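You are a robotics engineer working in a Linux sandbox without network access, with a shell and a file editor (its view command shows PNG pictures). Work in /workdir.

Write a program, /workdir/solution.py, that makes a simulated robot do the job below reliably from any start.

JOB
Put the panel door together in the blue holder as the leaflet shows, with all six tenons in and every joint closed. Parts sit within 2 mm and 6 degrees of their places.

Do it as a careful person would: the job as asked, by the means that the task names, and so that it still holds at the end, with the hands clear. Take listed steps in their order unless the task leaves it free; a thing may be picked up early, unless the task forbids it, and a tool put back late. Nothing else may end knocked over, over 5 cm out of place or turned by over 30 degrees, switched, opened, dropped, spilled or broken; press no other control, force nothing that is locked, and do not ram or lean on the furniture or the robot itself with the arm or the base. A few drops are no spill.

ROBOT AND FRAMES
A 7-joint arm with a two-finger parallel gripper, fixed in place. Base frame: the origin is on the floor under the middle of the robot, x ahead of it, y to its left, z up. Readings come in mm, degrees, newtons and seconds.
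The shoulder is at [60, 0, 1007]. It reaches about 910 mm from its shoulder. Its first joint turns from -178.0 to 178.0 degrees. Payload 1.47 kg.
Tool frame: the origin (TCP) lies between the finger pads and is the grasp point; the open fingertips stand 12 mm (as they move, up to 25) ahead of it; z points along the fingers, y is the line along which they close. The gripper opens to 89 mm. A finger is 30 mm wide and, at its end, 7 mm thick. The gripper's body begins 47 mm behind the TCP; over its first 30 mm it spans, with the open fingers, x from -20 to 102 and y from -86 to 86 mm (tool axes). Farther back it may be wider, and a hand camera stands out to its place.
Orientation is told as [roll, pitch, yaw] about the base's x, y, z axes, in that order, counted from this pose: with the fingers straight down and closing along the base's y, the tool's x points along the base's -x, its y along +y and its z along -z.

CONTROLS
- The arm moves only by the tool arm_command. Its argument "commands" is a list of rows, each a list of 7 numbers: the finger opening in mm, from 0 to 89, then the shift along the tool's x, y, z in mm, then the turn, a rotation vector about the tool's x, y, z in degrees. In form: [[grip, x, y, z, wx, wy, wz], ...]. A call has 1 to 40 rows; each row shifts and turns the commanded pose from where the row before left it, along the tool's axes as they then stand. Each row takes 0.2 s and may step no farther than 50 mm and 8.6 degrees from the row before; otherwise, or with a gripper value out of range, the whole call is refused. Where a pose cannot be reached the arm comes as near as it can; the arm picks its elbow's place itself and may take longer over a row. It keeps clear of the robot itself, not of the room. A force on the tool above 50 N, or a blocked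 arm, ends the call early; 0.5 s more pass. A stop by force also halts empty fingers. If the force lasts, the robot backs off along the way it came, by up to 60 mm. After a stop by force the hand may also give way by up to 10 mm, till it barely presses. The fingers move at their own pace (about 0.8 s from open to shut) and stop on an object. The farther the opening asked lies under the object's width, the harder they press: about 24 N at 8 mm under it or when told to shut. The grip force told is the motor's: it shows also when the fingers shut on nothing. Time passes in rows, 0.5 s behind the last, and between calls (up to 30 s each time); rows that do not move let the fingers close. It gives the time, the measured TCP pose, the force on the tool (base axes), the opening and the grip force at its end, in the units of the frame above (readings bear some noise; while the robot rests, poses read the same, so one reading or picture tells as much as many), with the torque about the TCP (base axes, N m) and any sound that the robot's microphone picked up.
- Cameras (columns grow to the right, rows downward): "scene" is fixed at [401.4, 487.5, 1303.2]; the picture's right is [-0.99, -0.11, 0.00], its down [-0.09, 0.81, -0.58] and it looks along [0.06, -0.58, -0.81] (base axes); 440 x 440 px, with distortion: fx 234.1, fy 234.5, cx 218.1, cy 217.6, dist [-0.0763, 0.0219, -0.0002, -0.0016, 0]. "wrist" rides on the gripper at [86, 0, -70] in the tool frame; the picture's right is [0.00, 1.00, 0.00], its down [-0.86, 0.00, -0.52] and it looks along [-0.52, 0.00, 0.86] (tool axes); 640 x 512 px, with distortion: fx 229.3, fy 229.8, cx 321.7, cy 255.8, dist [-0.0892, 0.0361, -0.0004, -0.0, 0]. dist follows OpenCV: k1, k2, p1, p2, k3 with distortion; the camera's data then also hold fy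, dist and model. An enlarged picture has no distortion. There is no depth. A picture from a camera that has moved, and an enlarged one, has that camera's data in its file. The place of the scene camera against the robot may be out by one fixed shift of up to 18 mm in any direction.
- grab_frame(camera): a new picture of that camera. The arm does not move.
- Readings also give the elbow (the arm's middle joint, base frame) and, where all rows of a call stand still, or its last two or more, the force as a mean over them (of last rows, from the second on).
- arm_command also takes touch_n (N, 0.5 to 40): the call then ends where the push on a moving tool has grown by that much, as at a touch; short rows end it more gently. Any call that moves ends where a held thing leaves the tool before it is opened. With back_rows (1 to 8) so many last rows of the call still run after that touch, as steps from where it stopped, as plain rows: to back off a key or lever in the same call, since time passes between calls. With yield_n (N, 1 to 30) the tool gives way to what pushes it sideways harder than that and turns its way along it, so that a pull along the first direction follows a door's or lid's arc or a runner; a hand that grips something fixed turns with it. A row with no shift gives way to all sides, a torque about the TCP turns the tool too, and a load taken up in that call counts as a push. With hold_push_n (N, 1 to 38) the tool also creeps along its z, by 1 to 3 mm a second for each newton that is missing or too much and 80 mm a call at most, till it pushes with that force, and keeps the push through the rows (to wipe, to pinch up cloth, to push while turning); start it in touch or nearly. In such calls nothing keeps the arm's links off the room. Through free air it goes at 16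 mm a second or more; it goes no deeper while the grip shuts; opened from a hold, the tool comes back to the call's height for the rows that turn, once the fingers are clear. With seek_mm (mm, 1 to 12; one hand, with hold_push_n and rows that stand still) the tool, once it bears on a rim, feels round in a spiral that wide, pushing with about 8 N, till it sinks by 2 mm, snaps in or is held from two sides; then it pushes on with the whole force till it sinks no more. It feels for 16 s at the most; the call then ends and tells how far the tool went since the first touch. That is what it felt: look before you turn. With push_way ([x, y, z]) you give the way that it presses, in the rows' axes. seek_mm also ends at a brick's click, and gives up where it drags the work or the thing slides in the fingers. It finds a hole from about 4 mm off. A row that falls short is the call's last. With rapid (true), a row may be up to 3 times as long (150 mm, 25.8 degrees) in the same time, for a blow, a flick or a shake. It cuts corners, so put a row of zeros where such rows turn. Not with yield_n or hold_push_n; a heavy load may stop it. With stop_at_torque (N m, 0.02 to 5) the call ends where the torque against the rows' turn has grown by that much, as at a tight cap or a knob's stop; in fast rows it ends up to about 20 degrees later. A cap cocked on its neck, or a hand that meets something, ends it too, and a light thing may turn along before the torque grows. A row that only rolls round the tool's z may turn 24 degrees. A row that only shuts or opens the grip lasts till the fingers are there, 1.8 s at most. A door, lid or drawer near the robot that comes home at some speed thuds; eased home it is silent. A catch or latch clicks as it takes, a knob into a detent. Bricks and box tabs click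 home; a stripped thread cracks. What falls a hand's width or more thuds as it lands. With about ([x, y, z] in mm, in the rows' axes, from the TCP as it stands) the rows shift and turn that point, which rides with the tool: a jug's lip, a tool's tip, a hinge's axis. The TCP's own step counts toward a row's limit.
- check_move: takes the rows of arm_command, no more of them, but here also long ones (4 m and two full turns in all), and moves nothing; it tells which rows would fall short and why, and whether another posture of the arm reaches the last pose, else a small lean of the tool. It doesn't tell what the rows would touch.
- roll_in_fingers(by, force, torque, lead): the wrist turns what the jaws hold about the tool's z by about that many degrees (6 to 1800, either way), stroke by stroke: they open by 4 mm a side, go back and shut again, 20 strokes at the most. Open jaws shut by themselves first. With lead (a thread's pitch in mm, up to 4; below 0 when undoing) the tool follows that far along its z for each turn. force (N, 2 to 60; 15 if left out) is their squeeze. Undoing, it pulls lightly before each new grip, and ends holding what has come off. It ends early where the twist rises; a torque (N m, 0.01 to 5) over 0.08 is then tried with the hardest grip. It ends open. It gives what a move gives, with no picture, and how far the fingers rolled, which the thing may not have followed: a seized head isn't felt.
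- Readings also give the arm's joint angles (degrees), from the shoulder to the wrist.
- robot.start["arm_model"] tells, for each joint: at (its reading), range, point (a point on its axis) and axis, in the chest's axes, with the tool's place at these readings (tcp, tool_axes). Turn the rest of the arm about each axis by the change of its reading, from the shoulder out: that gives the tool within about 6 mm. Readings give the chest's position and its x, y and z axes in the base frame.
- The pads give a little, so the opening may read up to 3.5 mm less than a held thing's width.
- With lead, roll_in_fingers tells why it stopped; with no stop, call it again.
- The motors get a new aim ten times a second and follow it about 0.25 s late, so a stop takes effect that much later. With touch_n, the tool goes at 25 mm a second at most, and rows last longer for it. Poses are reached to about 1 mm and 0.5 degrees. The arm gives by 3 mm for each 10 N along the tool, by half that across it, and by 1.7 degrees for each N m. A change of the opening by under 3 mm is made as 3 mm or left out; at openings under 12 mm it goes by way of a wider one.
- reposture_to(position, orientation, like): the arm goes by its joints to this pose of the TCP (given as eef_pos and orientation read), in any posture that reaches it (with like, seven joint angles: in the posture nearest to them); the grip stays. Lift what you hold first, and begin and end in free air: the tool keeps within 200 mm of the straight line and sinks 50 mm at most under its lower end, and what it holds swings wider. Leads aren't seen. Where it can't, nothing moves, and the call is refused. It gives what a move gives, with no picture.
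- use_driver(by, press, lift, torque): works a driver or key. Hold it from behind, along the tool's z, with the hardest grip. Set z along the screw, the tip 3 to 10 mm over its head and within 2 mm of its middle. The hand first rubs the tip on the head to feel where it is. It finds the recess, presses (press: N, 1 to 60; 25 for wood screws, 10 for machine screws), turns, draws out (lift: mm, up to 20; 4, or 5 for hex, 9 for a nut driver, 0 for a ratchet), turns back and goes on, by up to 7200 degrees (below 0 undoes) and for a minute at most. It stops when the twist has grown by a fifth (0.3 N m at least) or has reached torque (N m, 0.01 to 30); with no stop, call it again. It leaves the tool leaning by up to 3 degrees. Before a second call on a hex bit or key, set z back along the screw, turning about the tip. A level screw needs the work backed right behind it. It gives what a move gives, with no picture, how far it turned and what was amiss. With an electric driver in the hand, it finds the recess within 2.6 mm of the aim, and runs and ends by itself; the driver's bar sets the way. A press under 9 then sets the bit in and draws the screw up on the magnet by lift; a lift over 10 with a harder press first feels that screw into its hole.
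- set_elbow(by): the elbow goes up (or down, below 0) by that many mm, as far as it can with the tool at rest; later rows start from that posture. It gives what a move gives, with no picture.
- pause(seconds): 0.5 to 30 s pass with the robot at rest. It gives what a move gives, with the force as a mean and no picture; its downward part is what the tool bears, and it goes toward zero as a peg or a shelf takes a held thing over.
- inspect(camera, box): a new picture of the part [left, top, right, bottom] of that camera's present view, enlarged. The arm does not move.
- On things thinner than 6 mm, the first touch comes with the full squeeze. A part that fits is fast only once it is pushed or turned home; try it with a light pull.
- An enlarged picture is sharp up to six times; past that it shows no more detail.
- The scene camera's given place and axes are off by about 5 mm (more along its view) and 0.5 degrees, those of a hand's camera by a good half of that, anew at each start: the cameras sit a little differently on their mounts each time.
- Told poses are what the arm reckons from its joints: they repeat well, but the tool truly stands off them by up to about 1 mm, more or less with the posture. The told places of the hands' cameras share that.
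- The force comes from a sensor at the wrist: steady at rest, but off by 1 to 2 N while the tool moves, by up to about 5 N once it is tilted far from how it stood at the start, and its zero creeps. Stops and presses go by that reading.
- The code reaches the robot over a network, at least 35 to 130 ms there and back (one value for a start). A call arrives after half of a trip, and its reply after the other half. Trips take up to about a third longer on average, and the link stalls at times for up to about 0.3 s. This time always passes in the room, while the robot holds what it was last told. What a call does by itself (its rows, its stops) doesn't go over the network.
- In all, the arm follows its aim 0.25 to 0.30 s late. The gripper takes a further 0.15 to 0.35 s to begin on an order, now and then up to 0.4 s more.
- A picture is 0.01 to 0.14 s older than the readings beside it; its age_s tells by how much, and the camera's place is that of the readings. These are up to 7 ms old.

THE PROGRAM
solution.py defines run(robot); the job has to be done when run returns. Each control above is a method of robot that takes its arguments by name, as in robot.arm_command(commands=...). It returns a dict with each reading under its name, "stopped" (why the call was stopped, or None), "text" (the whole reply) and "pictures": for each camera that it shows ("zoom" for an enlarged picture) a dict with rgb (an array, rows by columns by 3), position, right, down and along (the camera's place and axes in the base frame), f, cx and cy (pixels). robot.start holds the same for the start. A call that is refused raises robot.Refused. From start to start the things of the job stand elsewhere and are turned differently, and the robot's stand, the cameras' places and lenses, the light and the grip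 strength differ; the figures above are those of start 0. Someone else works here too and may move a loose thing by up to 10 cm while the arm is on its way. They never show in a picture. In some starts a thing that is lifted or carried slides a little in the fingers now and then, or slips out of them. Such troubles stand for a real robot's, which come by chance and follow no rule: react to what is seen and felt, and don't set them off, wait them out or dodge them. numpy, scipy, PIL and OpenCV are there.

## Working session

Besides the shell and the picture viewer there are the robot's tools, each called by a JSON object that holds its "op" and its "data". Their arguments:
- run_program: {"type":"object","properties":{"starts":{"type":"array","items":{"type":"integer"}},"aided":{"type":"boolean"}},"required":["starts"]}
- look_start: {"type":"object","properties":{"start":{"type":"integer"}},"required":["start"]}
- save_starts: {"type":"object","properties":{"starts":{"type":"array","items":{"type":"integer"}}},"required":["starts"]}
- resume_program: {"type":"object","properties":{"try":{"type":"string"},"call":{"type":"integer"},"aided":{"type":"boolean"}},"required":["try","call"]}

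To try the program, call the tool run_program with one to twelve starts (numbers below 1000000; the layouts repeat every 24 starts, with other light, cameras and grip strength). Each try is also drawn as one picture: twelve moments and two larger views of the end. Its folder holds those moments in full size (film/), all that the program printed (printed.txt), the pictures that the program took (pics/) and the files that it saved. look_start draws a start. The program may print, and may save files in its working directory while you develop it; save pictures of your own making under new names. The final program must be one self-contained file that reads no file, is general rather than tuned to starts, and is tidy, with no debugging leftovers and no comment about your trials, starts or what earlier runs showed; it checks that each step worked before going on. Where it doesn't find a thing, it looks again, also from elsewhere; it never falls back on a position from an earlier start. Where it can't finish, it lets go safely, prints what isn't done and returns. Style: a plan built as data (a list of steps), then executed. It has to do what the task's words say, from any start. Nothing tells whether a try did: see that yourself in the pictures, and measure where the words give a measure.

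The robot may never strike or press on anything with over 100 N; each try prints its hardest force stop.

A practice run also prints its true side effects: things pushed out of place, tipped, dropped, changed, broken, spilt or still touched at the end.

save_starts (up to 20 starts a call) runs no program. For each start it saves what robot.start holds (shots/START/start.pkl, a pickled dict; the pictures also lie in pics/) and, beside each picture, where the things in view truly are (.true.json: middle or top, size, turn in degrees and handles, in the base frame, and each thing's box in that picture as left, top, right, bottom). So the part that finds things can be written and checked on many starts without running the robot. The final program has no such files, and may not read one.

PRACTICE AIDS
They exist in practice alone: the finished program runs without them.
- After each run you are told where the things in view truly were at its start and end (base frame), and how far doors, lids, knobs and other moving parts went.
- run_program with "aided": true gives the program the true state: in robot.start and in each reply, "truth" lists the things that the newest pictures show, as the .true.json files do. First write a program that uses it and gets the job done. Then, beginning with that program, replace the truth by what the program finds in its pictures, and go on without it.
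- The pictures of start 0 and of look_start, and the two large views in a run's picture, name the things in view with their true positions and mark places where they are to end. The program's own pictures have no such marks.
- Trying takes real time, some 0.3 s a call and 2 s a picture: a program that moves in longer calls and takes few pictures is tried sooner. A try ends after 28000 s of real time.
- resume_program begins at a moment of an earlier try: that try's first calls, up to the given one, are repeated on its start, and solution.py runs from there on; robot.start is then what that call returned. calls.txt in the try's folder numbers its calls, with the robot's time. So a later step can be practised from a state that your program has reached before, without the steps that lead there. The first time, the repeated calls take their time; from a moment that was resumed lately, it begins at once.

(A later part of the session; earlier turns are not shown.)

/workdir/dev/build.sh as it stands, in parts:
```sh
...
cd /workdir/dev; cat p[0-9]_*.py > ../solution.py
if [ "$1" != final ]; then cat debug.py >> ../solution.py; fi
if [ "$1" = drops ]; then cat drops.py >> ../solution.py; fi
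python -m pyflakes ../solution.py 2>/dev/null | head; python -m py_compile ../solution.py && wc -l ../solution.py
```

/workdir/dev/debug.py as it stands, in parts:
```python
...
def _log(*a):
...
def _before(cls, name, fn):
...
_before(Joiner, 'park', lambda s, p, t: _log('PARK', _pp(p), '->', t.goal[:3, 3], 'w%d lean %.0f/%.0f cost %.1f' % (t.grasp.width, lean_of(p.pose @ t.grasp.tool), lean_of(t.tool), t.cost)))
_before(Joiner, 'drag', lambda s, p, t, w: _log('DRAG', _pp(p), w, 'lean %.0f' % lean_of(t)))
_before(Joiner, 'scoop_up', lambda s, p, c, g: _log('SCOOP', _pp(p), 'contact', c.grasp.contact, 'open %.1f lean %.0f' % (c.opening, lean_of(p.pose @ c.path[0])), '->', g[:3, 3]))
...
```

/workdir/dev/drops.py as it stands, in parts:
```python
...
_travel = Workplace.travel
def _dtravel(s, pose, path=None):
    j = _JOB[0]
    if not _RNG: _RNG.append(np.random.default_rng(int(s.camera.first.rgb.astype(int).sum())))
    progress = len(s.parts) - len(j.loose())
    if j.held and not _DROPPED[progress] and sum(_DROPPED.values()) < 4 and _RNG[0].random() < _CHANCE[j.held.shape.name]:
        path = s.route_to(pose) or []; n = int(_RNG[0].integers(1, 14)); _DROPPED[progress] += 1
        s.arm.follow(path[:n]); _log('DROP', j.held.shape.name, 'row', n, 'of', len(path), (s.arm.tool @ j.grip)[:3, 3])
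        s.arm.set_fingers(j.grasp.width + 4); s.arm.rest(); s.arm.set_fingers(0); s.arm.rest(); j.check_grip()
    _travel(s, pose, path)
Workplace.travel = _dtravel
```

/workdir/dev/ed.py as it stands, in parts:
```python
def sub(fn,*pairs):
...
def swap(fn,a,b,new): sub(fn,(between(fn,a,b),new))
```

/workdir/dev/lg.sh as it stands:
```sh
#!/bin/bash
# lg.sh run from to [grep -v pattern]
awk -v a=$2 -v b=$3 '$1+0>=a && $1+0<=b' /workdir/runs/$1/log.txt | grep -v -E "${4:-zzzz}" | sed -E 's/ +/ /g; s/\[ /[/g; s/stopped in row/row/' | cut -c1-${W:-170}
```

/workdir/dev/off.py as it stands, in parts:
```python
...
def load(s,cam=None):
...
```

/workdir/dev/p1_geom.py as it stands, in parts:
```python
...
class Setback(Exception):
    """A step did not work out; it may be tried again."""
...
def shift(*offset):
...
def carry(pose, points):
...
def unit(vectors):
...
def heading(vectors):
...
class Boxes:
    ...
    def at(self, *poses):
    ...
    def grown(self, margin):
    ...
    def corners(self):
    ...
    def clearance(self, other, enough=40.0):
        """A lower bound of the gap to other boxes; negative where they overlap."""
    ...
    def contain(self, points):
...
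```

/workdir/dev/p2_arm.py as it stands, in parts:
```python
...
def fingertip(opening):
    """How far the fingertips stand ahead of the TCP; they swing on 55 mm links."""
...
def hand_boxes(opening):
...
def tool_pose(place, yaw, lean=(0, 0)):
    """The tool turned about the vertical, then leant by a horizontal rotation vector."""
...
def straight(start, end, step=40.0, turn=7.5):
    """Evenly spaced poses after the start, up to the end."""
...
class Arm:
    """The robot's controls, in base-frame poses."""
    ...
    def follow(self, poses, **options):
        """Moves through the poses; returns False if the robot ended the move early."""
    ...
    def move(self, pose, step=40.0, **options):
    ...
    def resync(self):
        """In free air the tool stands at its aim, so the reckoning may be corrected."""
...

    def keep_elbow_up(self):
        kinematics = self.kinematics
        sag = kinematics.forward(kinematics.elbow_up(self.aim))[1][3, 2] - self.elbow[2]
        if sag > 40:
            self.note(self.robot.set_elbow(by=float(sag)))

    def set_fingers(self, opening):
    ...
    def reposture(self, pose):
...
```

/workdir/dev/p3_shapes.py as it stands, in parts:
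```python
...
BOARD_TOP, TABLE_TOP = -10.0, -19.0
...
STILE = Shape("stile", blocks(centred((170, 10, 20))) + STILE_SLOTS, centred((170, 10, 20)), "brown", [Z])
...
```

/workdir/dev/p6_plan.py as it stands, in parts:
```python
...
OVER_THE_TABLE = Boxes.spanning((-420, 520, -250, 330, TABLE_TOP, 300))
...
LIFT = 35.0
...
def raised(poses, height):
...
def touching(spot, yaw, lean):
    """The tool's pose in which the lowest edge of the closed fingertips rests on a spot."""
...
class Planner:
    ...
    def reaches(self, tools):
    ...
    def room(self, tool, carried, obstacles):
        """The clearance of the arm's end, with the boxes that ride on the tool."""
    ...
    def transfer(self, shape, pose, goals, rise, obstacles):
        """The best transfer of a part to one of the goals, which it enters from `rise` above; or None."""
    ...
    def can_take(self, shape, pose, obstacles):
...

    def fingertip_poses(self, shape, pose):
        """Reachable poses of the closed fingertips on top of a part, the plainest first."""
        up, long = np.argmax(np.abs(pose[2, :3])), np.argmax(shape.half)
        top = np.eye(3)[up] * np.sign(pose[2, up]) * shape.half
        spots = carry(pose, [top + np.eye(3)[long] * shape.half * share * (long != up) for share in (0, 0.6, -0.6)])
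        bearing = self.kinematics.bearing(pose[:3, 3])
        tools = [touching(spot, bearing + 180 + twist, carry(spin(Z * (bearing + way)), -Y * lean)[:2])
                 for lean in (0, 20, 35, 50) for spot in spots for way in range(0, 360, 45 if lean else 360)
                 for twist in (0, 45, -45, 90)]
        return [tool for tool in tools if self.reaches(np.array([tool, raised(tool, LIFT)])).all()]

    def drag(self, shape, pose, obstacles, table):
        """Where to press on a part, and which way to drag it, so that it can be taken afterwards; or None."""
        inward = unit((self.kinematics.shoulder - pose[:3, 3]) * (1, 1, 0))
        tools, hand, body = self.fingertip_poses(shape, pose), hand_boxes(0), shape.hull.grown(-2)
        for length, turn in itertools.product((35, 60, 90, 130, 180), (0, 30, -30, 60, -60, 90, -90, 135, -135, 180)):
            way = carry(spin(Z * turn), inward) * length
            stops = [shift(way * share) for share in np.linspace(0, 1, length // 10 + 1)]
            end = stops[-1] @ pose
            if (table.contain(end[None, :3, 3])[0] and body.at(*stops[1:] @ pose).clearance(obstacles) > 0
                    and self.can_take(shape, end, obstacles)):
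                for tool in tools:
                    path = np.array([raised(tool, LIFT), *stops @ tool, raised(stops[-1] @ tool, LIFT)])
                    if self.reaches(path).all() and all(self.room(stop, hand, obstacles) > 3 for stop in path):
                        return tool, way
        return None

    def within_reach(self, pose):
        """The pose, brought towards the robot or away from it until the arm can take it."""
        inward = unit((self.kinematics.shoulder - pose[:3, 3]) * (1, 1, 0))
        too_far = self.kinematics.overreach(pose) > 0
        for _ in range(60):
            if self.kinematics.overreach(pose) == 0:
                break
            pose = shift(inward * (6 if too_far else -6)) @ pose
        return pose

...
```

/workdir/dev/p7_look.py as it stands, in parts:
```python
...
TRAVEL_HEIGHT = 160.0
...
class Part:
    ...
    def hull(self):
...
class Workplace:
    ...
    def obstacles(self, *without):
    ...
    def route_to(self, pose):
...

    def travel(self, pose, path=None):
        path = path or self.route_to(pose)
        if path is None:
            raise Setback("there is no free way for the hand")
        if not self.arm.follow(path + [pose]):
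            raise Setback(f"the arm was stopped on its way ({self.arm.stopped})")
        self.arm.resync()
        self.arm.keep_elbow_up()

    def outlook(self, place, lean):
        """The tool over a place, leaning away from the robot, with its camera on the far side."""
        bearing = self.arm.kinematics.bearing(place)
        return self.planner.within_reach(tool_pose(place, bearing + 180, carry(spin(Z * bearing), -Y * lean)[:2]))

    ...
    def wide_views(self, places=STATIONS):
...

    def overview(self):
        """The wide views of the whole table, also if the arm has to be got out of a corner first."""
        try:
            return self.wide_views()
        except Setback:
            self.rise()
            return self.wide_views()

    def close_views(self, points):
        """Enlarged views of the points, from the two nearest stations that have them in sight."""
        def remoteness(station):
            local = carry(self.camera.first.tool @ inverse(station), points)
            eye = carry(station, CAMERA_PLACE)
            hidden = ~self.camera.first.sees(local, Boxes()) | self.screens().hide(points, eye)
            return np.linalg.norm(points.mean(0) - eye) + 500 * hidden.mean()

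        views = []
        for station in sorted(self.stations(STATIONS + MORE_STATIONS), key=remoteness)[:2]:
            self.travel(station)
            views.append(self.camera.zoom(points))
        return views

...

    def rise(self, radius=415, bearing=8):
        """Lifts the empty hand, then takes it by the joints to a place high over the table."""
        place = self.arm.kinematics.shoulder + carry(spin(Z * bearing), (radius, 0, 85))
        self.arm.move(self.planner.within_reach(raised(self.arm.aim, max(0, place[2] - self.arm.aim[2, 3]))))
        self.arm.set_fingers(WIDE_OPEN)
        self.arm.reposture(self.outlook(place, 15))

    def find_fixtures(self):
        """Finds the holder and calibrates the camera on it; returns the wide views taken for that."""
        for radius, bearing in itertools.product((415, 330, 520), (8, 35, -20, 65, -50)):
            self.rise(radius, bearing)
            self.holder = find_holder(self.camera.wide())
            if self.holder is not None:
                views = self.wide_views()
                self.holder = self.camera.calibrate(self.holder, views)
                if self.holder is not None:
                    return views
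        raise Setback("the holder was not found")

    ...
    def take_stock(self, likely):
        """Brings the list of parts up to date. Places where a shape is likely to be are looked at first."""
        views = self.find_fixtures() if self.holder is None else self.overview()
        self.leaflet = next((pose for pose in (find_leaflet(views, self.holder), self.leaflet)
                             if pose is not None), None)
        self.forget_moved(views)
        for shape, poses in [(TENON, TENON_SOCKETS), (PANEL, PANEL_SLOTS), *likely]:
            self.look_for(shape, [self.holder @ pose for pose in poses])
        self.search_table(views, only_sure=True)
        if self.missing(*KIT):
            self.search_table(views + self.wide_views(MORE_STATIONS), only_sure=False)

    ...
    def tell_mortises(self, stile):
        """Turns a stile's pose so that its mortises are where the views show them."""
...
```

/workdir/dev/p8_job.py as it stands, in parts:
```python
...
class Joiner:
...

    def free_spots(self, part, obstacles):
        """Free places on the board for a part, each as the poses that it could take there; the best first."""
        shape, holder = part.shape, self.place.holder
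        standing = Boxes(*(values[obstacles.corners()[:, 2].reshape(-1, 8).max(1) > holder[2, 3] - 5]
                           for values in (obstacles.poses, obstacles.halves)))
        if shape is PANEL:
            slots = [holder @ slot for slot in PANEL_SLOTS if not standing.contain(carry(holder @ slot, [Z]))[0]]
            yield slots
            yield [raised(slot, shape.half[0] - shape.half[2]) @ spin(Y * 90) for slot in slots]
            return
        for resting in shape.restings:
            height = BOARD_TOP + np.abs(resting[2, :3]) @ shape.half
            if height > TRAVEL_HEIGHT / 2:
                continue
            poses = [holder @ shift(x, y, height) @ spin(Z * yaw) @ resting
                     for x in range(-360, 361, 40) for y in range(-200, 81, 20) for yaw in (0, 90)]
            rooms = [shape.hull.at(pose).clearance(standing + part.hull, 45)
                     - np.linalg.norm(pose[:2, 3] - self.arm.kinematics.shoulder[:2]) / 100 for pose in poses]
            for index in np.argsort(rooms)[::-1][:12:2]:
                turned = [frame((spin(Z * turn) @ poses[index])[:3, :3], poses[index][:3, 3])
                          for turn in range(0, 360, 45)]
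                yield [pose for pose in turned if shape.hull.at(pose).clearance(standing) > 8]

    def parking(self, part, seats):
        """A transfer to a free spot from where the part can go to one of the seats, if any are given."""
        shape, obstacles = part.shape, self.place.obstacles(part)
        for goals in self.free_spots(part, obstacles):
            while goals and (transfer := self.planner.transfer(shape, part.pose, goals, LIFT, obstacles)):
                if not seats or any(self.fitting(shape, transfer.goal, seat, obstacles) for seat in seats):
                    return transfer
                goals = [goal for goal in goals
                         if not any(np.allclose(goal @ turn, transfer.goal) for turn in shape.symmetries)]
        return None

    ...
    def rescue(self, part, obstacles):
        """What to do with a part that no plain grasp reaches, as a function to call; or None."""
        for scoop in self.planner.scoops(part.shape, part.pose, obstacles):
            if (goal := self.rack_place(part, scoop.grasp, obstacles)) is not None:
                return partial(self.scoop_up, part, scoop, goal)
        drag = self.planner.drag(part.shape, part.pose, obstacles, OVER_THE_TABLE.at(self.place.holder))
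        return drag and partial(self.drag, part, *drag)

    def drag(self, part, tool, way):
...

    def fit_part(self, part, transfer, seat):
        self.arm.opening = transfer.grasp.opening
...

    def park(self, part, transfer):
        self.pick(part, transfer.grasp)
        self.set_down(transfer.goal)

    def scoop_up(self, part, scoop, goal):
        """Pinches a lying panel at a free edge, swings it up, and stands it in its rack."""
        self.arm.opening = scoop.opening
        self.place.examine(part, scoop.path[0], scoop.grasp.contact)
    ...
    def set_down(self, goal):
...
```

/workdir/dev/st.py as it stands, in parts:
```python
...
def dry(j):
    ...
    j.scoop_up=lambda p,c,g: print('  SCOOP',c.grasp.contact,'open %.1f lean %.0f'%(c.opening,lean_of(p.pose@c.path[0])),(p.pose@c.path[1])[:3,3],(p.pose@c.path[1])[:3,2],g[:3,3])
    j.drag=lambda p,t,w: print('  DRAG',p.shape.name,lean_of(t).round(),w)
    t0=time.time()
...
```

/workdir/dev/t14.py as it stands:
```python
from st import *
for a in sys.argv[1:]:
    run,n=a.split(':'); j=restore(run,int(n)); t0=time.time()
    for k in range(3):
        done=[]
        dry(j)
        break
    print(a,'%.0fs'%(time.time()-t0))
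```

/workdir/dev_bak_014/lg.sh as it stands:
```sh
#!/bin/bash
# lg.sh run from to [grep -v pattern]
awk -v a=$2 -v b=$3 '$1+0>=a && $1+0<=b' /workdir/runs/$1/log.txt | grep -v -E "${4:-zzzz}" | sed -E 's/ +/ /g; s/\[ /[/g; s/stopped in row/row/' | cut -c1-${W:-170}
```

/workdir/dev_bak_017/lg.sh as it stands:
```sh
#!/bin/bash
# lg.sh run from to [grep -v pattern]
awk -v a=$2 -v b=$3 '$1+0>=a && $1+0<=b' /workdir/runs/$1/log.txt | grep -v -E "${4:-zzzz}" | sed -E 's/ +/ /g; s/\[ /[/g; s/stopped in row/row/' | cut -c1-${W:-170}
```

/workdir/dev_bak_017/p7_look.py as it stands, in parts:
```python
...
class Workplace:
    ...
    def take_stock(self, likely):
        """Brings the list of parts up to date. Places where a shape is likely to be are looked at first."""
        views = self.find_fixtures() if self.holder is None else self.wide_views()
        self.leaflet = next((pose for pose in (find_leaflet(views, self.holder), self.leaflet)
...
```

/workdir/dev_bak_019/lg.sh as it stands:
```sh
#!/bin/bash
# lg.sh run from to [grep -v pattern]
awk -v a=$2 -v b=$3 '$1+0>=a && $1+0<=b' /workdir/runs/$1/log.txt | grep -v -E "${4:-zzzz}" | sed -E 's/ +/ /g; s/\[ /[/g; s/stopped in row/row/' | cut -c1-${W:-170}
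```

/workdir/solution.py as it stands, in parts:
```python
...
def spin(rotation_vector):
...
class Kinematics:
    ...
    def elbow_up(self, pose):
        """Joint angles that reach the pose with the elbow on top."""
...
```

```bash
cd /workdir/dev; W=150 ./lg.sh 016_start38 385 560 "look_for|measure_mouth|fill|votes" | head -100; grep -l "TRUTH door stile.*'tilt': \(9[0-9]\|8[0-9]\)}" ../runs/01*/log.txt
```

```text
385 754 fit refit stile [377, 379, 381] [0.08 0.43 -0.83 1.51 0.03 0.02] sup 0.97 n 1068
385 754 fit refit stile [377, 379, 381] [0.02 0. 0.05 0. -0.04 -0. ] sup 0.95 n 1243
385 754 STOCK [655.86 30.99 759.17] True ['stile@[521.9 30.6 759.2] yaw90 tilt90.0'] 13
385 754 PARK stile@[521.9 30.6 759.2] yaw90 tilt90.0 -> [716.67 -248.84 919.17] w40 lean 45/45 cost 6.9
392 775 fit refit stile [387, 389, 392] [-0.37 -0.83 -0.21 -0.43 -0.09 -0.1 ] sup 1.00 n 536
392 775 fit refit stile [387, 389, 392] [-0.1 -0.54 -0.05 -0. -0. -0.06] sup 1.00 n 536
392 775 fit examine stile [387] [-0.02 -0.1 0.16 0.09 0.05 -0.03] sup 1.00 n 184
392 775 fit examine stile [389] [0.15 -0.27 -0.05 -0.43 0.05 0.01] sup 1.00 n 198
392 775 fit examine stile [392] [-0. -0.16 -0.04 -0.01 0.05 -0.04] sup 1.00 n 154
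396 783 TRUTH door stile [522. 29. 794.] {'yaw': -90.0, 'tilt': 90}
396 783 picked gap 40.0 F [1. -0.4 -1.1] q [-24. 22. 12. 122. 47. 59. -137.]
397 790 TRUTH door stile [716. -249. 956.] {'yaw': -138.0, 'tilt': 90}
398 790 fit measure_grip stile [398] [0.07 -0.49 0. -0.02 -0.03 0.01] sup 1.00 n 120
398 790 fit measure_grip stile [398] [0.04 -0.49 0.01 -0.02 -0.07 0.01] sup 1.00 n 120
399 791 TRUTH door stile [716. -248. 946.] {'yaw': -142.0, 'tilt': 90}
400 792 settled [-0.31 -0. 0.96] [0.07 0.11 0.24]
401 793 TRUTH door stile [717. -248. 938.] {'yaw': -138.0, 'tilt': 90}
401 793 lower: above 17.82 off [-0.29 0.19] dF [-0.3 -0.4 0.3] dT [-0.03 0.07 0.01]
402 795 lower: above 13.62 off [-0.27 0.69] dF [-0.3 -0.2 0.3] dT [-0.04 0.05 0. ]
402 795 enters True
403 797 TRUTH door stile [717. -248. 919.] {'yaw': -127.0, 'tilt': 90}
403 797 stop: row 7: touch [0.3 -0.7 -0.1] gap 40.0
403 797 lower: above -0.85 off [0.11 0.7 ] dF [-0.2 0.2 2.3] dT [0.01 0.03 -0.02]
406 800 fit release stile [406] [0. 0.56 0.63 0.24 0.08 -0.06] sup 0.99 n 152
406 800 released [0.62 0.56 -0. ]
406 800 FIT stile@[717.3 -248.3 919.2] yaw-143 tilt90.0 -> [0. 0. 185.] w20 lean 60/30 cost 3.4 [-9.45 0. -11.6 ]
410 811 fit measure_seat assembly [408, 410] [-0.19 -0.25 0.15 0.09 0.01 -0.18] sup 0.82 n 603
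415 821 fit refit stile [412, 415] [0.02 0.07 0.51 0.99 0.06 -0.09] sup 1.00 n 244
415 821 fit refit stile [412, 415] [0.05 -0.29 -0.12 0.94 0.03 -0.07] sup 1.00 n 262
415 821 fit examine stile [412] [0. 0.02 0.03 0.03 -0. -0.03] sup 1.00 n 122
415 821 fit examine stile [415] [0. -0.05 0.14 -0.03 0.02 -0.02] sup 1.00 n 122
419 828 TRUTH door stile [718. -248. 954.] {'yaw': -27.0, 'tilt': 90}
419 828 picked gap 19.9 F [-0.2 -2.9 -3.4] q [-20. 20. -2. 106. 107. 18. -117.]
420 834 TRUTH door stile [655. 32. 973.] {'yaw': -90.0, 'tilt': 1}
421 834 fit measure_grip stile [421] [-0. 0.94 -1.99 -0.05 0.51 0.17] sup 1.00 n 113
421 834 fit measure_grip stile [421] [-0.13 0.93 -2.08 -0.04 0.63 0.17] sup 1.00 n 115
422 836 TRUTH door stile [656. 32. 965.] {'yaw': -90.0, 'tilt': 0}
423 836 settled [-0.17 0.44 -0.07] [0.12 0.2 0.12]
424 838 TRUTH door stile [657. 31. 961.] {'yaw': -90.0, 'tilt': 0}
424 838 lower: above 17.25 off [0.22 -0.41] dF [0. 0.2 5.6] dT [-0.01 -0.15 -0. ]
425 840 lower: above 17.25 off [1.56 -0.41] dF [-0.8 -0.2 14.2] dT [-0.13 -0.15 0.03]
426 844 wiggle 1.0 above 17.25 dF [-0.7 -0.2 14.4] dT [-0.14 -0.14 0.02]
427 847 wiggle 1.8 above 17.22 dF [-0.3 0.5 14.1] dT [-0.19 -0.09 0.02]
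428 851 wiggle 2.6 above 17.22 dF [-0.7 -0.2 14. ] dT [-0.13 -0.09 0.02]
428 851 enters False
429 852 TRUTH door stile [656. 31. 969.] {'yaw': -90.0, 'tilt': 0}
430 852 fit measure_grip stile [430] [0. -0.32 -0.22 0.02 -0.02 -0.02] sup 1.00 n 114
430 852 fit measure_grip stile [430] [0.03 -0.32 -0.22 0.02 -0.02 -0.02] sup 1.00 n 114
432 854 settled [0.15 0.34 0.11] [-0.19 -0.02 -0.02]
433 856 lower: above 17.11 off [0.28 -0.25] dF [-0.6 0.2 4.9] dT [0.03 -0.07 0.04]
434 858 lower: above 17.01 off [1.44 -0.45] dF [-1.5 -0.5 12.8] dT [0. -0.08 0.05]
435 861 wiggle 1.0 above 17.01 dF [-1.2 0. 12.8] dT [-0.03 -0.07 0.03]
436 865 wiggle 1.8 above 17.04 dF [-1.6 0.1 12.6] dT [0.01 -0.09 0.04]
437 869 TRUTH loose tenon [658. -120. 923.] {'yaw': 90.0, 'tilt': 0}
437 869 wiggle 2.6 above 16.94 dF [-1.6 -0.4 14.1] dT [0.02 -0.09 0.04]
437 869 enters False
439 870 fit measure_grip stile [439] [0. -0.19 0.27 0.01 0.05 -0.04] sup 0.99 n 119
439 870 fit measure_grip stile [439] [0.01 -0.19 0.26 0.01 0.08 -0.03] sup 0.99 n 119
440 871 settled [0.23 -0.15 0.19] [-0.18 0.03 0.01]
441 872 lower: above 17.40 off [0.13 -1.32] dF [-0.2 0.3 5.6] dT [-0.05 -0.06 0.01]
442 874 TRUTH loose tenon [658. 30. 923.] {'yaw': 90.0, 'tilt': 0}
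442 874 lower: above 17.30 off [1.44 -1.32] dF [-1.4 0.4 14.7] dT [-0.01 0.03 0.04]
443 878 wiggle 1.0 above 17.30 dF [-1. 0.2 14.4] dT [-0.06 -0.01 0.05]
444 882 wiggle 1.8 above 17.33 dF [-1. 0. 14.1] dT [-0.06 -0.09 0.04]
445 886 wiggle 2.6 above 17.33 dF [-1.2 0.2 14.3] dT [-0.04 -0.05 0.03]
445 886 enters False
447 887 fit measure_grip stile [447] [0. -0.13 -0.05 0.01 0.12 0.03] sup 1.00 n 120
447 887 fit measure_grip stile [447] [0.01 -0.12 -0.07 0.01 0.14 0.03] sup 0.99 n 120
448 888 settled [0.07 0.08 0.05] [-0.05 0.05 -0.1 ]
449 889 lower: above 17.26 off [0.17 0.81] dF [-0.5 0.7 6. ] dT [0.03 0. 0.02]
450 891 lower: above 17.36 off [1.26 1.01] dF [-1.3 -0.3 14.9] dT [-0.05 0. 0.04]
451 895 wiggle 1.0 above 17.36 dF [-1. -0.5 14.7] dT [-0.1 -0.04 0.05]
452 899 wiggle 1.8 above 17.36 dF [-1. 0.3 14.3] dT [-0.09 -0.03 0.05]
453 902 wiggle 2.6 above 17.36 dF [-1.1 -0.2 14.6] dT [-0.06 -0.02 0.04]
453 902 enters False
455 903 fit measure_grip stile [455] [-0. 0.23 -0.28 -0.01 -0.04 0.01] sup 0.99 n 114
455 903 fit measure_grip stile [455] [-0.02 0.23 -0.27 -0.01 -0.04 0.01] sup 1.00 n 114
459 908 settled [-0.37 0.17 0.16] [-0.04 0.01 -0.12]
460 909 lower: above 17.16 off [1.34 0.37] dF [-0.5 -0.1 3.8] dT [-0.01 -0.06 -0. ]
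461 911 lower: above 16.66 off [2.78 0.07] dF [-1.5 0.8 12.7] dT [0.02 -0.01 0.03]
462 914 wiggle 1.0 above 16.66 dF [-1.3 0.5 14. ] dT [-0.03 -0.01 0.03]
463 918 wiggle 1.8 above 16.66 dF [-1.4 0.8 14.1] dT [-0.02 0.01 0.06]
464 922 wiggle 2.6 above 16.68 dF [-0.8 -0.5 13.9] dT [-0.11 -0.09 0.04]
464 922 enters False
466 923 fit measure_grip stile [466] [0. -0.3 0.25 0.02 -0.06 0. ] sup 0.98 n 120
466 923 fit measure_grip stile [466] [0.03 -0.3 0.26 0.02 -0.08 0. ] sup 0.98 n 120
470 927 settled [-0.17 -0.34 -0.29] [-0.06 0.05 -0.11]
471 929 lower: above 17.42 off [-0.67 0.08] dF [-0.6 -0.1 4.2] dT [0.01 -0.12 0. ]
472 930 stop: row 5: touch [0.1 -0.6 1.6] gap 19.9
472 930 lower: above 17.32 off [1.12 0.08] dF [-0.7 -0.5 2. ] dT [0.05 -0.12 0.01]
472 930 enters False
474 931 fit measure_grip stile [474] [-0. 0.25 -0.32 -0.01 0.02 -0.02] sup 1.00 n 114
474 931 fit measure_grip stile [474] [-0.02 0.25 -0.32 -0.01 0.03 -0.02] sup 1.00 n 114
478 935 settled [0.27 0.56 -0.51] [0.16 -0.23 0.24]
479 937 lower: above 17.13 off [0.31 -2.78] dF [-0.5 0. 3.9] dT [-0.01 -0.04 0.01]
480 939 lower: above 17.03 off [1.37 -2.68] dF [-1.4 -0.4 12.7] dT [-0. -0.17 0.02]
481 942 wiggle 1.0 above 17.03 dF [-1.5 0.3 13.8] dT [0.01 -0.14 0.03]
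482 946 wiggle 1.8 above 16.93 dF [-1.2 -0.4 13.6] dT [-0.03 -0.18 0.02]
483 950 wiggle 2.6 above 17.10 dF [-1.5 -0.3 13.6] dT [0.01 -0.14 0.03]
483 950 enters False
../runs/014_start20/log.txt
../runs/014_start5/log.txt
../runs/016_start38/log.txt
../runs/017_start71/log.txt
```

```bash
cd /workdir/dev; W=150 ./lg.sh 022_start96 670 786 | grep -E "votes|slot_votes|STOCK" | head -40; cat ../runs/022_start96/pics/*.true.json 2>/dev/null | head -c 600; ls ../runs/022_start96/pics | tail -3
```

```text
688 1432 fit slot_votes stile [688] [-0. -2. 0.63 0.15 0.01 -0.08] sup 1.00/1.00 n 429
688 1432 votes (0, 0)
688 1432 votes (105, np.int64(77))
690 1436 fit slot_votes stile [690] [-0. -1.16 -0.81 -0.62 0.04 -0.03] sup 1.00/1.00 n 451
690 1436 votes (106, np.int64(32))
690 1436 votes (0, 0)
692 1440 fit slot_votes stile [692] [-0. -0.79 0.37 -2.1 0.09 -0.05] sup 0.99/0.97 n 104
692 1440 votes (19, np.int64(10))
692 1440 votes (0, 0)
694 1443 fit slot_votes stile [694] [-0. -0.75 -0. -1.56 0.05 -0.01] sup 1.00/1.00 n 302
694 1443 votes (102, np.int64(72))
694 1443 votes (0, 0)
696 1446 fit slot_votes stile [696] [0. 0. 0. -0. 0. 0.] sup 0.00/0.00 n 0
696 1446 votes (0, 0)
696 1446 votes (0, 0)
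698 1453 fit slot_votes stile [698] [-0. -0.63 -0.38 -0.69 0.02 -0.02] sup 1.00/1.00 n 305
698 1453 votes (0, 0)
698 1453 votes (0, 0)
698 1453 STOCK [706.01 81.05 758.74] True ['stile@[609.3 85.9 758.7] yaw86 tilt90.0'] 13
720 1512 fit slot_votes stile [720] [-0. -1.9 0.59 0.14 0.02 -0.07] sup 1.00/1.00 n 424
720 1512 votes (0, 0)
720 1512 votes (104, np.int64(81))
722 1516 fit slot_votes stile [722] [-0. -1.09 -0.74 -0.61 0.06 -0.01] sup 1.00/0.99 n 451
722 1516 votes (106, np.int64(26))
722 1516 votes (0, 0)
722 1516 STOCK [706.01 81.05 758.74] True ['stile@[608.8 86. 758.7] yaw86 tilt90.0'] 13
744 1575 fit slot_votes stile [744] [-0. -1.88 0.53 0.14 -0. -0.07] sup 1.00/1.00 n 417
744 1575 votes (0, 0)
744 1575 votes (104, np.int64(71))
746 1579 fit slot_votes stile [746] [-0. -1.33 -0.94 -0.65 0.02 -0.01] sup 1.00/1.00 n 451
746 1579 votes (106, np.int64(22))
746 1579 votes (0, 0)
748 1583 fit slot_votes stile [748] [-0. -0.68 0.09 -2.01 0.03 -0.06] sup 0.99/0.98 n 99
748 1583 votes (20, np.int64(10))
748 1583 votes (0, 0)
750 1586 fit slot_votes stile [750] [-0. -0.74 -0.31 -1.92 0.05 -0. ] sup 1.00/1.00 n 305
750 1586 votes (102, np.int64(88))
750 1586 votes (0, 0)
752 1589 fit slot_votes stile [752] [0. 0. 0. -0. -0. -0.] sup 0.00/0.00 n 0
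752 1589 votes (0, 0)
941_zoom.png
943_zoom.json
943_zoom.png
```

```bash
cd /workdir/dev; cat p1_geom.py p2_arm.py > /tmp/base.py; cat /tmp/base.py > ../solution.py; cat >> ../solution.py <<'EOF'
np.set_printoptions(precision=1, suppress=True)
def run(robot):
    arm = Arm(robot)
    def stile():
        t = robot.grab_frame(camera="wrist")["truth"]
        return min((np.array(x["centre"]) for x in t if "stile" in x["name"]), key=lambda c: c[0])
    arm.move(raised_(arm.aim, 60)); arm.reposture(tool_pose((450, 60, 1080), 180))
    c = stile(); arm.set_fingers(0)
    for depth, lean, yaw in ((3, 0, 180), (6, 0, 180), (10, 0, 180), (6, 25, 180), (6, 25, 90), (6, -25, 90)):
        top = c + Z * 20
        tool = tool_pose(top, yaw, (lean, 0))
        ends = carry(tool, [(x, y, fingertip(0)) for x in (-15, 15) for y in (-7, 7)])
        tool = shift(top - ends[ends[:, 2] < ends[:, 2].min() + 0.5].mean(0)) @ tool
        arm.move(raised_(tool, 100)); arm.move(raised_(tool, 15)); f0 = arm.force
        arm.move(raised_(tool, -8), 3, touch_n=3); h = (arm.tool - tool)[2, 3]
        pressed = raised_(arm.aim, -depth)
        arm.follow([pressed] * 3); f1 = arm.force - f0
        arm.move(shift(0, 25, 0) @ pressed, 4); f2 = arm.force - f0
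        arm.move(raised_(arm.aim, 120), 10)
        n = stile(); print(depth, lean, yaw, 'h %.1f' % h, f1, f2, n - c); c = n
def raised_(p, h): return shift(Z * h) @ p
EOF
```

```text
(no output)
```

{"op": "run_program", "data": {"starts": [91], "aided": true}}

```text
start 91: the program ran to its end; ended at 74 s after 46 calls; force stops 0; side effects: none; picture: runs/023_start91/film.png
truly, at the start (base frame, mm): door stile middle [510.0, 80.0, 769.0], turned -90.0 degrees; door stile middle [435.0, 80.0, 769.0], turned -90.0 degrees; end rail middle [682.0, 223.0, 811.0], turned -42.0 degrees; middle rail middle [736.0, 441.0, 802.0], turned 107.0 degrees; end rail middle [652.0, 435.0, 811.0], turned 107.0 degrees; loose tenon middle [420.0, 415.0, 767.0], turned -90.0 degrees; loose tenon middle [420.0, 365.0, 767.0], turned -90.0 degrees; loose tenon middle [420.0, 315.0, 767.0], turned -90.0 degrees; loose tenon middle [475.0, 415.0, 767.0], turned -90.0 degrees; loose tenon middle [475.0, 365.0, 767.0], turned -90.0 degrees; loose tenon middle [475.0, 315.0, 767.0], turned -90.0 degrees; door panel middle [482.0, -220.0, 818.0], turned -90.0 degrees; door panel middle [582.0, -220.0, 818.0], turned -90.0 degrees; door holder middle [605.0, 80.0, 763.0], turned -90.0 degrees; door parts board middle [545.0, 80.0, 755.0], turned -90.0 degrees
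truly, at the end (base frame, mm): door stile middle [510.0, 80.0, 769.0], turned -90.0 degrees; door stile middle [437.0, 93.0, 769.0], turned -89.0 degrees; end rail middle [682.0, 223.0, 811.0], turned -42.0 degrees; middle rail middle [736.0, 441.0, 802.0], turned 107.0 degrees; end rail middle [652.0, 435.0, 811.0], turned 107.0 degrees; loose tenon middle [420.0, 415.0, 767.0], turned -90.0 degrees; loose tenon middle [420.0, 365.0, 767.0], turned -90.0 degrees; loose tenon middle [420.0, 315.0, 767.0], turned -90.0 degrees; loose tenon middle [475.0, 415.0, 767.0], turned -90.0 degrees; loose tenon middle [475.0, 365.0, 767.0], turned -90.0 degrees; door panel middle [482.0, -220.0, 818.0], turned -90.0 degrees; door panel middle [582.0, -220.0, 818.0], turned -90.0 degrees; door parts board middle [545.0, 80.0, 755.0], turned -90.0 degrees; door holder middle [605.0, 80.0, 763.0], turned -90.0 degrees; door leaflet middle [851.0, 64.0, 873.0], turned -95.0 degrees
3 0 180 h -0.2 [-2.6 -0.2  6.8] [-1.7 -5.   8.9] [0. 1. 0.]
6 0 180 h -0.1 [-5.7 -1.7 14.2] [-2.  -7.7 13.8] [0. 0. 0.]
10 0 180 h 0.0 [-8.1 -1.6 22.7] [ -2.7 -11.   20.7] [0. 0. 0.]
6 25 180 h -1.3 [-5.6 -0.5 14.7] [-2.9 -8.8 15.5] [0. 0. 0.]
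6 25 90 h -0.2 [-4.4 -0.1 14.2] [-2.2 -6.5 12.3] [0. 0. 0.]
6 -25 90 h 0.1 [-5.6 -2.3 15.4] [-0.4 -8.6 14.4] [ 2. 12.  0.]
```

```bash
cd /workdir/dev; python - <<'EOF'
s=open('../solution.py').read()
s=s.replace("for depth, lean, yaw in ((3, 0, 180), (6, 0, 180), (10, 0, 180), (6, 25, 180), (6, 25, 90), (6, -25, 90)):",
 "for depth, lean, yaw, way in [(5, l, y, w) for l, y in ((-25, 90), (-35, 90), (-45, 90), (45, 90), (35, 90), (-15, 90), (45, 180)) for w in (25, -25)]:")
s=s.replace("shift(0, 25, 0)","shift(0, way, 0)").replace("print(depth, lean, yaw,","print(depth, lean, yaw, way,").replace(", f1, f2, n - c",", f2, n - c")
open('../solution.py','w').write(s)
EOF
```

```text
(no output)
```

{"op": "run_program", "data": {"starts": [91], "aided": true}}

```text
start 91: the program ran to its end; ended at 162 s after 102 calls; force stops 0; side effects: none; picture: runs/024_start91/film.png
truly, at the start (base frame, mm): door stile middle [510.0, 80.0, 769.0], turned -90.0 degrees; door stile middle [435.0, 80.0, 769.0], turned -90.0 degrees; end rail middle [682.0, 223.0, 811.0], turned -42.0 degrees; middle rail middle [736.0, 441.0, 802.0], turned 107.0 degrees; end rail middle [652.0, 435.0, 811.0], turned 107.0 degrees; loose tenon middle [420.0, 415.0, 767.0], turned -90.0 degrees; loose tenon middle [420.0, 365.0, 767.0], turned -90.0 degrees; loose tenon middle [420.0, 315.0, 767.0], turned -90.0 degrees; loose tenon middle [475.0, 415.0, 767.0], turned -90.0 degrees; loose tenon middle [475.0, 365.0, 767.0], turned -90.0 degrees; loose tenon middle [475.0, 315.0, 767.0], turned -90.0 degrees; door panel middle [482.0, -220.0, 818.0], turned -90.0 degrees; door panel middle [582.0, -220.0, 818.0], turned -90.0 degrees; door holder middle [605.0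, 80.0, 763.0], turned -90.0 degrees; door parts board middle [545.0, 80.0, 755.0], turned -90.0 degrees
truly, at the end (base frame, mm): door stile middle [510.0, 80.0, 769.0], turned -90.0 degrees; door stile middle [443.0, 84.0, 769.0], turned -90.0 degrees; end rail middle [682.0, 223.0, 811.0], turned -42.0 degrees; middle rail middle [736.0, 441.0, 802.0], turned 107.0 degrees; end rail middle [653.0, 435.0, 811.0], turned 107.0 degrees; loose tenon middle [420.0, 415.0, 767.0], turned -90.0 degrees; loose tenon middle [420.0, 365.0, 767.0], turned -90.0 degrees; loose tenon middle [420.0, 315.0, 767.0], turned -90.0 degrees; loose tenon middle [475.0, 415.0, 767.0], turned -90.0 degrees; loose tenon middle [475.0, 365.0, 767.0], turned -90.0 degrees; loose tenon middle [475.0, 315.0, 767.0], turned -90.0 degrees; door panel middle [482.0, -220.0, 818.0], turned -90.0 degrees; door parts board middle [545.0, 80.0, 755.0], turned -90.0 degrees; door holder middle [605.0, 80.0, 763.0], turned -90.0 degrees; door leaflet middle [851.0, 64.0, 873.0], turned -95.0 degrees
5 -25 90 25 h -0.0 [-0.1 -7.7 11.5] [ 1. 11.  0.]
5 -25 90 -25 h -0.1 [-3.3  5.4 10. ] [0. 0. 0.]
5 -35 90 25 h 0.1 [-0.9 -8.1 13.6] [ 1. 13.  0.]
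5 -35 90 -25 h 0.0 [-1.   6.1  9.7] [0. 0. 0.]
5 -45 90 25 h -0.0 [-0.9 -8.4 13. ] [ 1. 13.  0.]
5 -45 90 -25 h -0.2 [-0.7  5.9 11.1] [ 0. -1.  0.]
5 45 90 25 h -0.0 [-1.5 -6.8 12.1] [0. 0. 0.]
5 45 90 -25 h -0.2 [ 1.8  3.1 10.7] [  3. -21.   0.]
5 35 90 25 h -0.1 [-2.5 -7.  12.8] [0. 0. 0.]
5 35 90 -25 h -0.2 [ 0.1  7.1 10.8] [  2. -11.   0.]
5 -15 90 25 h -0.2 [-0.8 -6.1 11.1] [0. 0. 0.]
5 -15 90 -25 h -0.1 [-1.7  5.2  9.1] [0. 0. 0.]
5 45 180 25 h -1.5 [ 1.4 -4.   7. ] [0. 0. 0.]
5 45 180 -25 h -1.6 [-2.1  6.4 12.8] [0. 0. 0.]
```

```bash
cd /workdir/dev; cat /tmp/base.py > ../solution.py; cat >> ../solution.py <<'EOF'
np.set_printoptions(precision=0, suppress=True)
def raised_(p, h): return shift(Z * h) @ p
def run(robot):
    arm = Arm(robot); k = arm.kinematics
    print(arm.joints, k.elbow_up(arm.aim), arm.aim[:3, 3])
    for radius, height in ((415, 85), (415, 200), (330, 200), (520, 150)):
        place = k.shoulder + carry(spin(Z * 8), (radius, 0, height))
        pose = tool_pose(place, 188, carry(spin(Z * 8), -Y * 15)[:2])
        ok = arm.move(raised_(arm.aim, max(0, place[2] - arm.aim[2, 3])))
        try:
            t = robot.pause(seconds=0.5)["clock"]
            arm.reposture(pose); print(radius, height, ok, 'done', arm.joints, k.elbow_up(pose), robot.pause(seconds=0.5)["clock"] - t)
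        except robot.Refused as e: print(radius, height, ok, 'refused', str(e)[:300], arm.joints)
EOF
grep -n "^45[5-6] " ../runs/022_start92/calls.txt;  grep -n "^30[7-8] " ../runs/022_start95/calls.txt
```

```text
455:455 886.4 s arm_command
456:456 886.6 s inspect
307:307 613.3 s arm_command
308:308 613.4 s grab_frame
```

{"op": "resume_program", "data": {"try": "022_start92", "call": 456}}

```text
start 92: the program ran to its end; ended at 909 s after 16 calls; force stops 0; side effects: none; picture: runs/025_start92/film.png
truly, at the start (base frame, mm): door stile middle [519.0, -24.0, 769.0], turned 98.0 degrees; door stile middle [435.0, 30.0, 769.0], turned -90.0 degrees; end rail middle [561.0, 262.0, 811.0], turned 16.0 degrees; middle rail middle [794.0, 413.0, 760.0], turned -179.0 degrees; end rail middle [631.0, 266.0, 811.0], turned 116.0 degrees; loose tenon middle [420.0, 365.0, 767.0], turned -90.0 degrees; loose tenon middle [420.0, 315.0, 767.0], turned -90.0 degrees; loose tenon middle [420.0, 265.0, 767.0], turned -90.0 degrees; loose tenon middle [475.0, 365.0, 767.0], turned -90.0 degrees; loose tenon middle [475.0, 315.0, 767.0], turned -90.0 degrees; loose tenon middle [475.0, 265.0, 767.0], turned -90.0 degrees; door panel middle [482.0, -270.0, 818.0], turned -90.0 degrees; door panel middle [582.0, -270.0, 818.0], turned -90.0 degrees; door parts board middle [545.0, 30.0, 755.0], turned -90.0 degrees; door holder middle [605.0, 30.0, 763.0], turned -90.0 degrees; door leaflet middle [839.0, -45.0, 873.0], turned -88.0 degrees
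truly, at the end (base frame, mm): door stile middle [605.0, 30.0, 779.0], turned -90.0 degrees; door stile middle [435.0, 30.0, 769.0], turned -90.0 degrees; end rail middle [605.0, -120.0, 861.0], turned 91.0 degrees; middle rail middle [606.0, 29.0, 861.0], turned 90.0 degrees; end rail middle [606.0, 180.0, 861.0], turned -90.0 degrees; loose tenon middle [420.0, 265.0, 767.0], turned -90.0 degrees; loose tenon middle [475.0, 315.0, 767.0], turned -90.0 degrees; loose tenon middle [475.0, 265.0, 767.0], turned -90.0 degrees; door panel middle [485.0, -276.0, 818.0], turned 90.0 degrees; door panel middle [605.0, -45.0, 861.0], turned -90.0 degrees; door holder middle [605.0, 30.0, 763.0], turned -90.0 degrees; door parts board middle [545.0, 30.0, 755.0], turned -90.0 degrees; door leaflet middle [839.0, -45.0, 873.0], turned -88.0 degrees
[  51.   24.  -88.   95. -145.  -65.  151.] [-14. -21.   0. 130.   0.  48.  -0.] [ 504. -110. 1059.]
415 85 True done [  8. -24.  -0. 125.  -0.  65.   0.] [  8. -24.   0. 125.   0.  65.   0.] 7.100000000000023
415 200 True done [  8. -20.  -0. 102.  -0.  83.   0.] [  8. -20.   0. 102.   0.  83.   0.] 1.8999999999999773
330 200 True done [  8. -35.  -0. 113.  -0.  87.   0.] [  8. -35.   0. 113.  -0.  87.   0.] 2.2999999999999545
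520 150 True done [ 8. -2.  0. 93. -0. 75.  0.] [ 8. -3.  0. 93.  0. 74.  0.] 2.599999999999909
```

{"op": "resume_program", "data": {"try": "022_start95", "call": 308}}

```text
start 95: the program ran to its end; ended at 634 s after 16 calls; force stops 0; side effects: none; picture: runs/026_start95/film.png
truly, at the start (base frame, mm): door stile middle [510.0, 180.0, 769.0], turned -90.0 degrees; door stile middle [435.0, 180.0, 769.0], turned -90.0 degrees; end rail middle [695.0, 235.0, 811.0], turned 69.0 degrees; middle rail middle [667.0, 549.0, 811.0], turned -90.0 degrees; end rail middle [585.0, 535.0, 811.0], turned 43.0 degrees; loose tenon middle [420.0, 515.0, 767.0], turned -90.0 degrees; loose tenon middle [420.0, 465.0, 767.0], turned -90.0 degrees; loose tenon middle [420.0, 415.0, 767.0], turned -90.0 degrees; loose tenon middle [475.0, 515.0, 767.0], turned -90.0 degrees; loose tenon middle [475.0, 465.0, 767.0], turned -90.0 degrees; loose tenon middle [475.0, 415.0, 767.0], turned -90.0 degrees; door panel middle [482.0, -120.0, 818.0], turned -90.0 degrees; door panel middle [583.0, -120.0, 818.0], turned -90.0 degrees
truly, at the end (base frame, mm): door stile middle [605.0, 180.0, 779.0], turned -90.0 degrees; door stile middle [435.0, 180.0, 769.0], turned -90.0 degrees; end rail middle [605.0, 331.0, 861.0], turned -90.0 degrees; middle rail middle [606.0, 180.0, 861.0], turned -90.0 degrees; end rail middle [605.0, 29.0, 861.0], turned 90.0 degrees; loose tenon middle [420.0, 415.0, 767.0], turned -90.0 degrees; loose tenon middle [475.0, 465.0, 767.0], turned -90.0 degrees; loose tenon middle [475.0, 415.0, 767.0], turned -90.0 degrees; door panel middle [605.0, 104.0, 861.0], turned 90.0 degrees; door panel middle [484.0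, -121.0, 818.0], turned 90.0 degrees; door holder middle [605.0, 180.0, 763.0], turned -90.0 degrees; door parts board middle [545.0, 180.0, 755.0], turned -90.0 degrees
[ 124.   34. -150.  132.   21.   64.  -17.] [-17. -28.  -0. 133.   0.  60.  -0.] [ 436. -118. 1058.]
415 85 True done [  8. -24.   0. 124.   0.  65.   0.] [  8. -24.  -0. 125.  -0.  65.  -0.] 5.2999999999999545
415 200 True done [  8. -20.   0. 102.   0.  84.  -0.] [  8. -20.  -0. 102.  -0.  83.  -0.] 1.8999999999999773
330 200 True done [  8. -35.   0. 113.   0.  88.  -0.] [  8. -35.  -0. 113.  -0.  87.  -0.] 2.3999999999999773
520 150 True done [ 7. -2.  1. 93. -0. 75. -0.] [ 8. -3. -0. 93. -0. 74. -0.] 3.300000000000068
```

```bash
cd /workdir/dev; export PYTHONPATH=.:$PYTHONPATH; grep -n "travel(.*,\|overview\|\.rise(\|route_to\|fingertip_poses\|\.drag" p*.py t8.py | cut -c1-140; cat > /tmp/e.py <<'EOF'
from ed import *
sub('p2_arm.py',("""    def keep_elbow_up(self):
""","""    def is_wound_up(self):
        \"\"\"Whether the shoulder or the wrist has rolled over into a posture that soon meets a joint's limit.\"\"\"
        return np.abs(self.joints - self.kinematics.elbow_up(self.aim))[[0, 2, 4]].max() > 80

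    def keep_elbow_up(self):
"""))
swap('p7_look.py','    def travel(','    def outlook(','''    def travel(self, pose):
        """Goes to a pose by a free way; by way of a place high over the table if the arm is in a corner."""
        for again in (False, True):
            if again or self.arm.is_wound_up():
                self.rise()
            path = self.route_to(pose)
            if path and self.arm.follow(path + [pose]):
                self.arm.resync()
                return self.arm.keep_elbow_up()
            if path and self.arm.stopped:
                raise Setback(f"the arm was stopped on its way ({self.arm.stopped})")
        raise Setback("there is no free way for the hand")

''')
swap('p7_look.py','    def overview(','    def close_views(','')
swap('p7_look.py','    def rise(','    def find_fixtures(','''    def rise(self, radius=415, bearing=8):
        """Lifts the hand over everything, then takes it by the joints to a place over the table."""
        place = self.arm.kinematics.shoulder + carry(spin(Z * bearing), (radius, 0, 85))
        if self.holder is not None:
            swing = np.linalg.norm(self.load.corners(), axis=1).max(initial=0)
            place[2] = max(place[2], self.obstacles().corners()[:, 2].max() + swing + 85)
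        top = self.planner.within_reach(raised(self.arm.aim, max(0, place[2] - self.arm.aim[2, 3])))
        self.arm.move(top, touch_n=15)
        if self.arm.stopped or self.arm.tool[2, 3] < place[2] - 40:
            raise Setback("the hand cannot be lifted")
        self.arm.reposture(self.outlook(place, 15))

''')
sub('p7_look.py',("else self.overview()","else self.wide_views()"))
swap('p6_plan.py','    def fingertip_poses(','    def within_reach(','''    def fingertips_behind(self, hull, way):
        """Yields poses of the closed fingertips close behind a part's middle, just over the ground; the plainest first."""
        hand = hand_boxes(0)
        middle = np.r_[hull.poses[0, :2, 3], hull.corners()[:, 2].min() + 2]
        for lean, twist in itertools.product((0, 25, -25), (90, -90, 0, 180)):
            tool = touching(middle, heading(way) + twist, np.cross(Z, way)[:2] * lean)
            tools = (shift(-way * back) @ tool for back in itertools.count(10, 3))
            yield next(tool for tool in tools if hand.at(tool).clearance(hull) > 2)

    def push(self, shape, pose, obstacles, table):
        """Where to set the fingertips, and how to push a part from there so that it can be taken; or None."""
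        hand, body = hand_boxes(0), shape.hull.grown(-2)
        for length, turn in itertools.product((35, 60, 90, 130, 180), range(0, 360, 30)):
            way = carry(spin(Z * (heading(pose[:3, np.argmin(np.abs(pose[2, :3]))]) + turn)), X)
            stops = np.array([shift(way * along) for along in np.linspace(0, length, length // 10 + 1)])
            end = stops[-1] @ pose
            if not table.contain(end[None, :3, 3])[0] or body.at(*stops[1:] @ pose).clearance(obstacles) < 0:
                continue
            for tool in self.fingertips_behind(shape.hull.at(pose), way):
                path = np.array([raised(tool, LIFT), *stops @ tool, raised(stops[-1] @ tool, LIFT)])
                if self.reaches(path).all() and all(self.room(stop, hand, obstacles) > 0.5 for stop in path):
                    if self.can_take(shape, end, obstacles):
                        return tool, way * (length + 4)
                    break
        return None

''')
swap('p8_job.py','    def drag(','    def fit_part(','''    def push(self, part, tool, way):
        """Feels for the ground behind a part with the closed fingertips, and pushes the part along."""
        self.arm.opening = 0.0
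        self.place.travel(raised(tool, LIFT))
        self.place.parts.remove(part)
        self.arm.move(raised(tool, -3), 3, touch_n=3)
        start = raised(self.arm.aim, 1.5)
        self.arm.follow([start] * 2 + straight(start, shift(way) @ start, 5), touch_n=10)
        self.arm.move(raised(shift(unit(way) * -4) @ self.arm.aim, LIFT), 10)
        raise Setback(f"the {part.shape.name} had to be pushed to where it can be taken")

''')
sub('p8_job.py',
("""        drag = self.planner.drag(part.shape, part.pose, obstacles, OVER_THE_TABLE.at(self.place.holder))
        return drag and partial(self.drag, part, *drag)
""","""        push = self.planner.push(part.shape, part.pose, obstacles, OVER_THE_TABLE.at(self.place.holder))
        return push and partial(self.push, part, *push)
"""),
("""    def free_spots(self, part, obstacles):
        \"\"\"Free places on the board for a part, each as the poses that it could take there; the best first.\"\"\"
""","""    def free_spots(self, part, obstacles, tallest=np.inf):
        \"\"\"Free places on the board for a part, each as the poses that it could take there; the best first.\"\"\"
"""),
("""        for resting in shape.restings:
            height = BOARD_TOP + np.abs(resting[2, :3]) @ shape.half
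            if height > TRAVEL_HEIGHT / 2:
                continue
""","""        # A stile that lies flat can only be turned over by standing it on its end, which comes last.
        for resting in sorted(shape.restings, key=lambda way: np.abs(way[2, :3]) @ shape.half > TRAVEL_HEIGHT):
            height = BOARD_TOP + np.abs(resting[2, :3]) @ shape.half
            if height > tallest / 2:
                continue
"""),
("for goals in self.free_spots(part, obstacles):\n            while","for goals in self.free_spots(part, obstacles, np.inf if seats else TRAVEL_HEIGHT):\n            while"),
("""        self.set_down(transfer.goal)

""","""        self.set_down(transfer.goal)
        if part.shape is STILE:
            self.place.tell_mortises(part)

"""))
sub('debug.py',("_before(Joiner, 'drag', lambda s, p, t, w: _log('DRAG'","_before(Workplace, 'rise', lambda s, *a: _log('RISE', s.arm.joints.round(), s.arm.aim[:3, 3].round(), len(s.load.poses)))\n_before(Joiner, 'push', lambda s, p, t, w: _log('PUSH'"))
sub('drops.py',("def _dtravel(s, pose, path=None):","def _dtravel(s, pose):"),("_travel(s, pose, path)\nW","_travel(s, pose)\nW"))
sub('st.py',("j.drag=lambda p,t,w: print('  DRAG'","j.push=lambda p,t,w: print('  PUSH'"))
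EOF
python /tmp/e.py; ./build.sh; python t14.py 022_start96:698 021_start91:318; cat t13.py
```

```text
p6_plan.py:189:    def fingertip_poses(self, shape, pose):
p6_plan.py:203:        tools, hand, body = self.fingertip_poses(shape, pose), hand_boxes(0), shape.hull.grown(-2)
p7_look.py:110:    def route_to(self, pose):
p7_look.py:118:    def travel(self, pose, path=None):
p7_look.py:119:        path = path or self.route_to(pose)
p7_look.py:146:    def overview(self):
p7_look.py:151:            self.rise()
p7_look.py:187:            self.rise(radius, bearing)
p7_look.py:223:        views = self.find_fixtures() if self.holder is None else self.overview()
p8_job.py:171:        drag = self.planner.drag(part.shape, part.pose, obstacles, OVER_THE_TABLE.at(self.place.holder))
p8_job.py:172:        return drag and partial(self.drag, part, *drag)
p8_job.py:177:        self.place.travel(raised(tool, LIFT))
p8_job.py:336:        self.place.travel(self.planner.within_reach(over(goal, HOVER)))
p8_job.py:374:            self.place.travel(raised(tool, 25))
t8.py:27:        W.load=load; path=W.route_to(p)
2144 ../solution.py
  PARK stile 40.0 45.0 45.0 [506.28   0.38 918.74] [-1.  0.  0.] 7.3
022_start96:698 3s
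   no panel can be taken as it lies 6s
021_start91:318 6s
from st import *
rng=np.random.default_rng(int(sys.argv[2]))
j=restore(sys.argv[1],int(sys.argv[3])); W=j.place; H=W.holder
p=[p for p in j.loose() if p.shape is PANEL][0]
for q in j.loose():
    if q.shape is PANEL and q is not p: W.parts.remove(q)
n=0
while n<9:
    x,y,yaw=rng.uniform(60,480),rng.uniform(-240,200),rng.uniform(0,180)
    z=-7 if x<390 and -225<y<105 else -16
    p.pose=H@shift(x,y,z)@spin(Z*yaw)@spin(X*90)
    if PANEL.hull.at(p.pose).clearance(W.obstacles(p))<-0.1: continue
    n+=1; t0=time.time(); print('%4d %4d %3d %3d'%(x,y,z,yaw),end=' '); dry(j); sys.stdout.flush()
```

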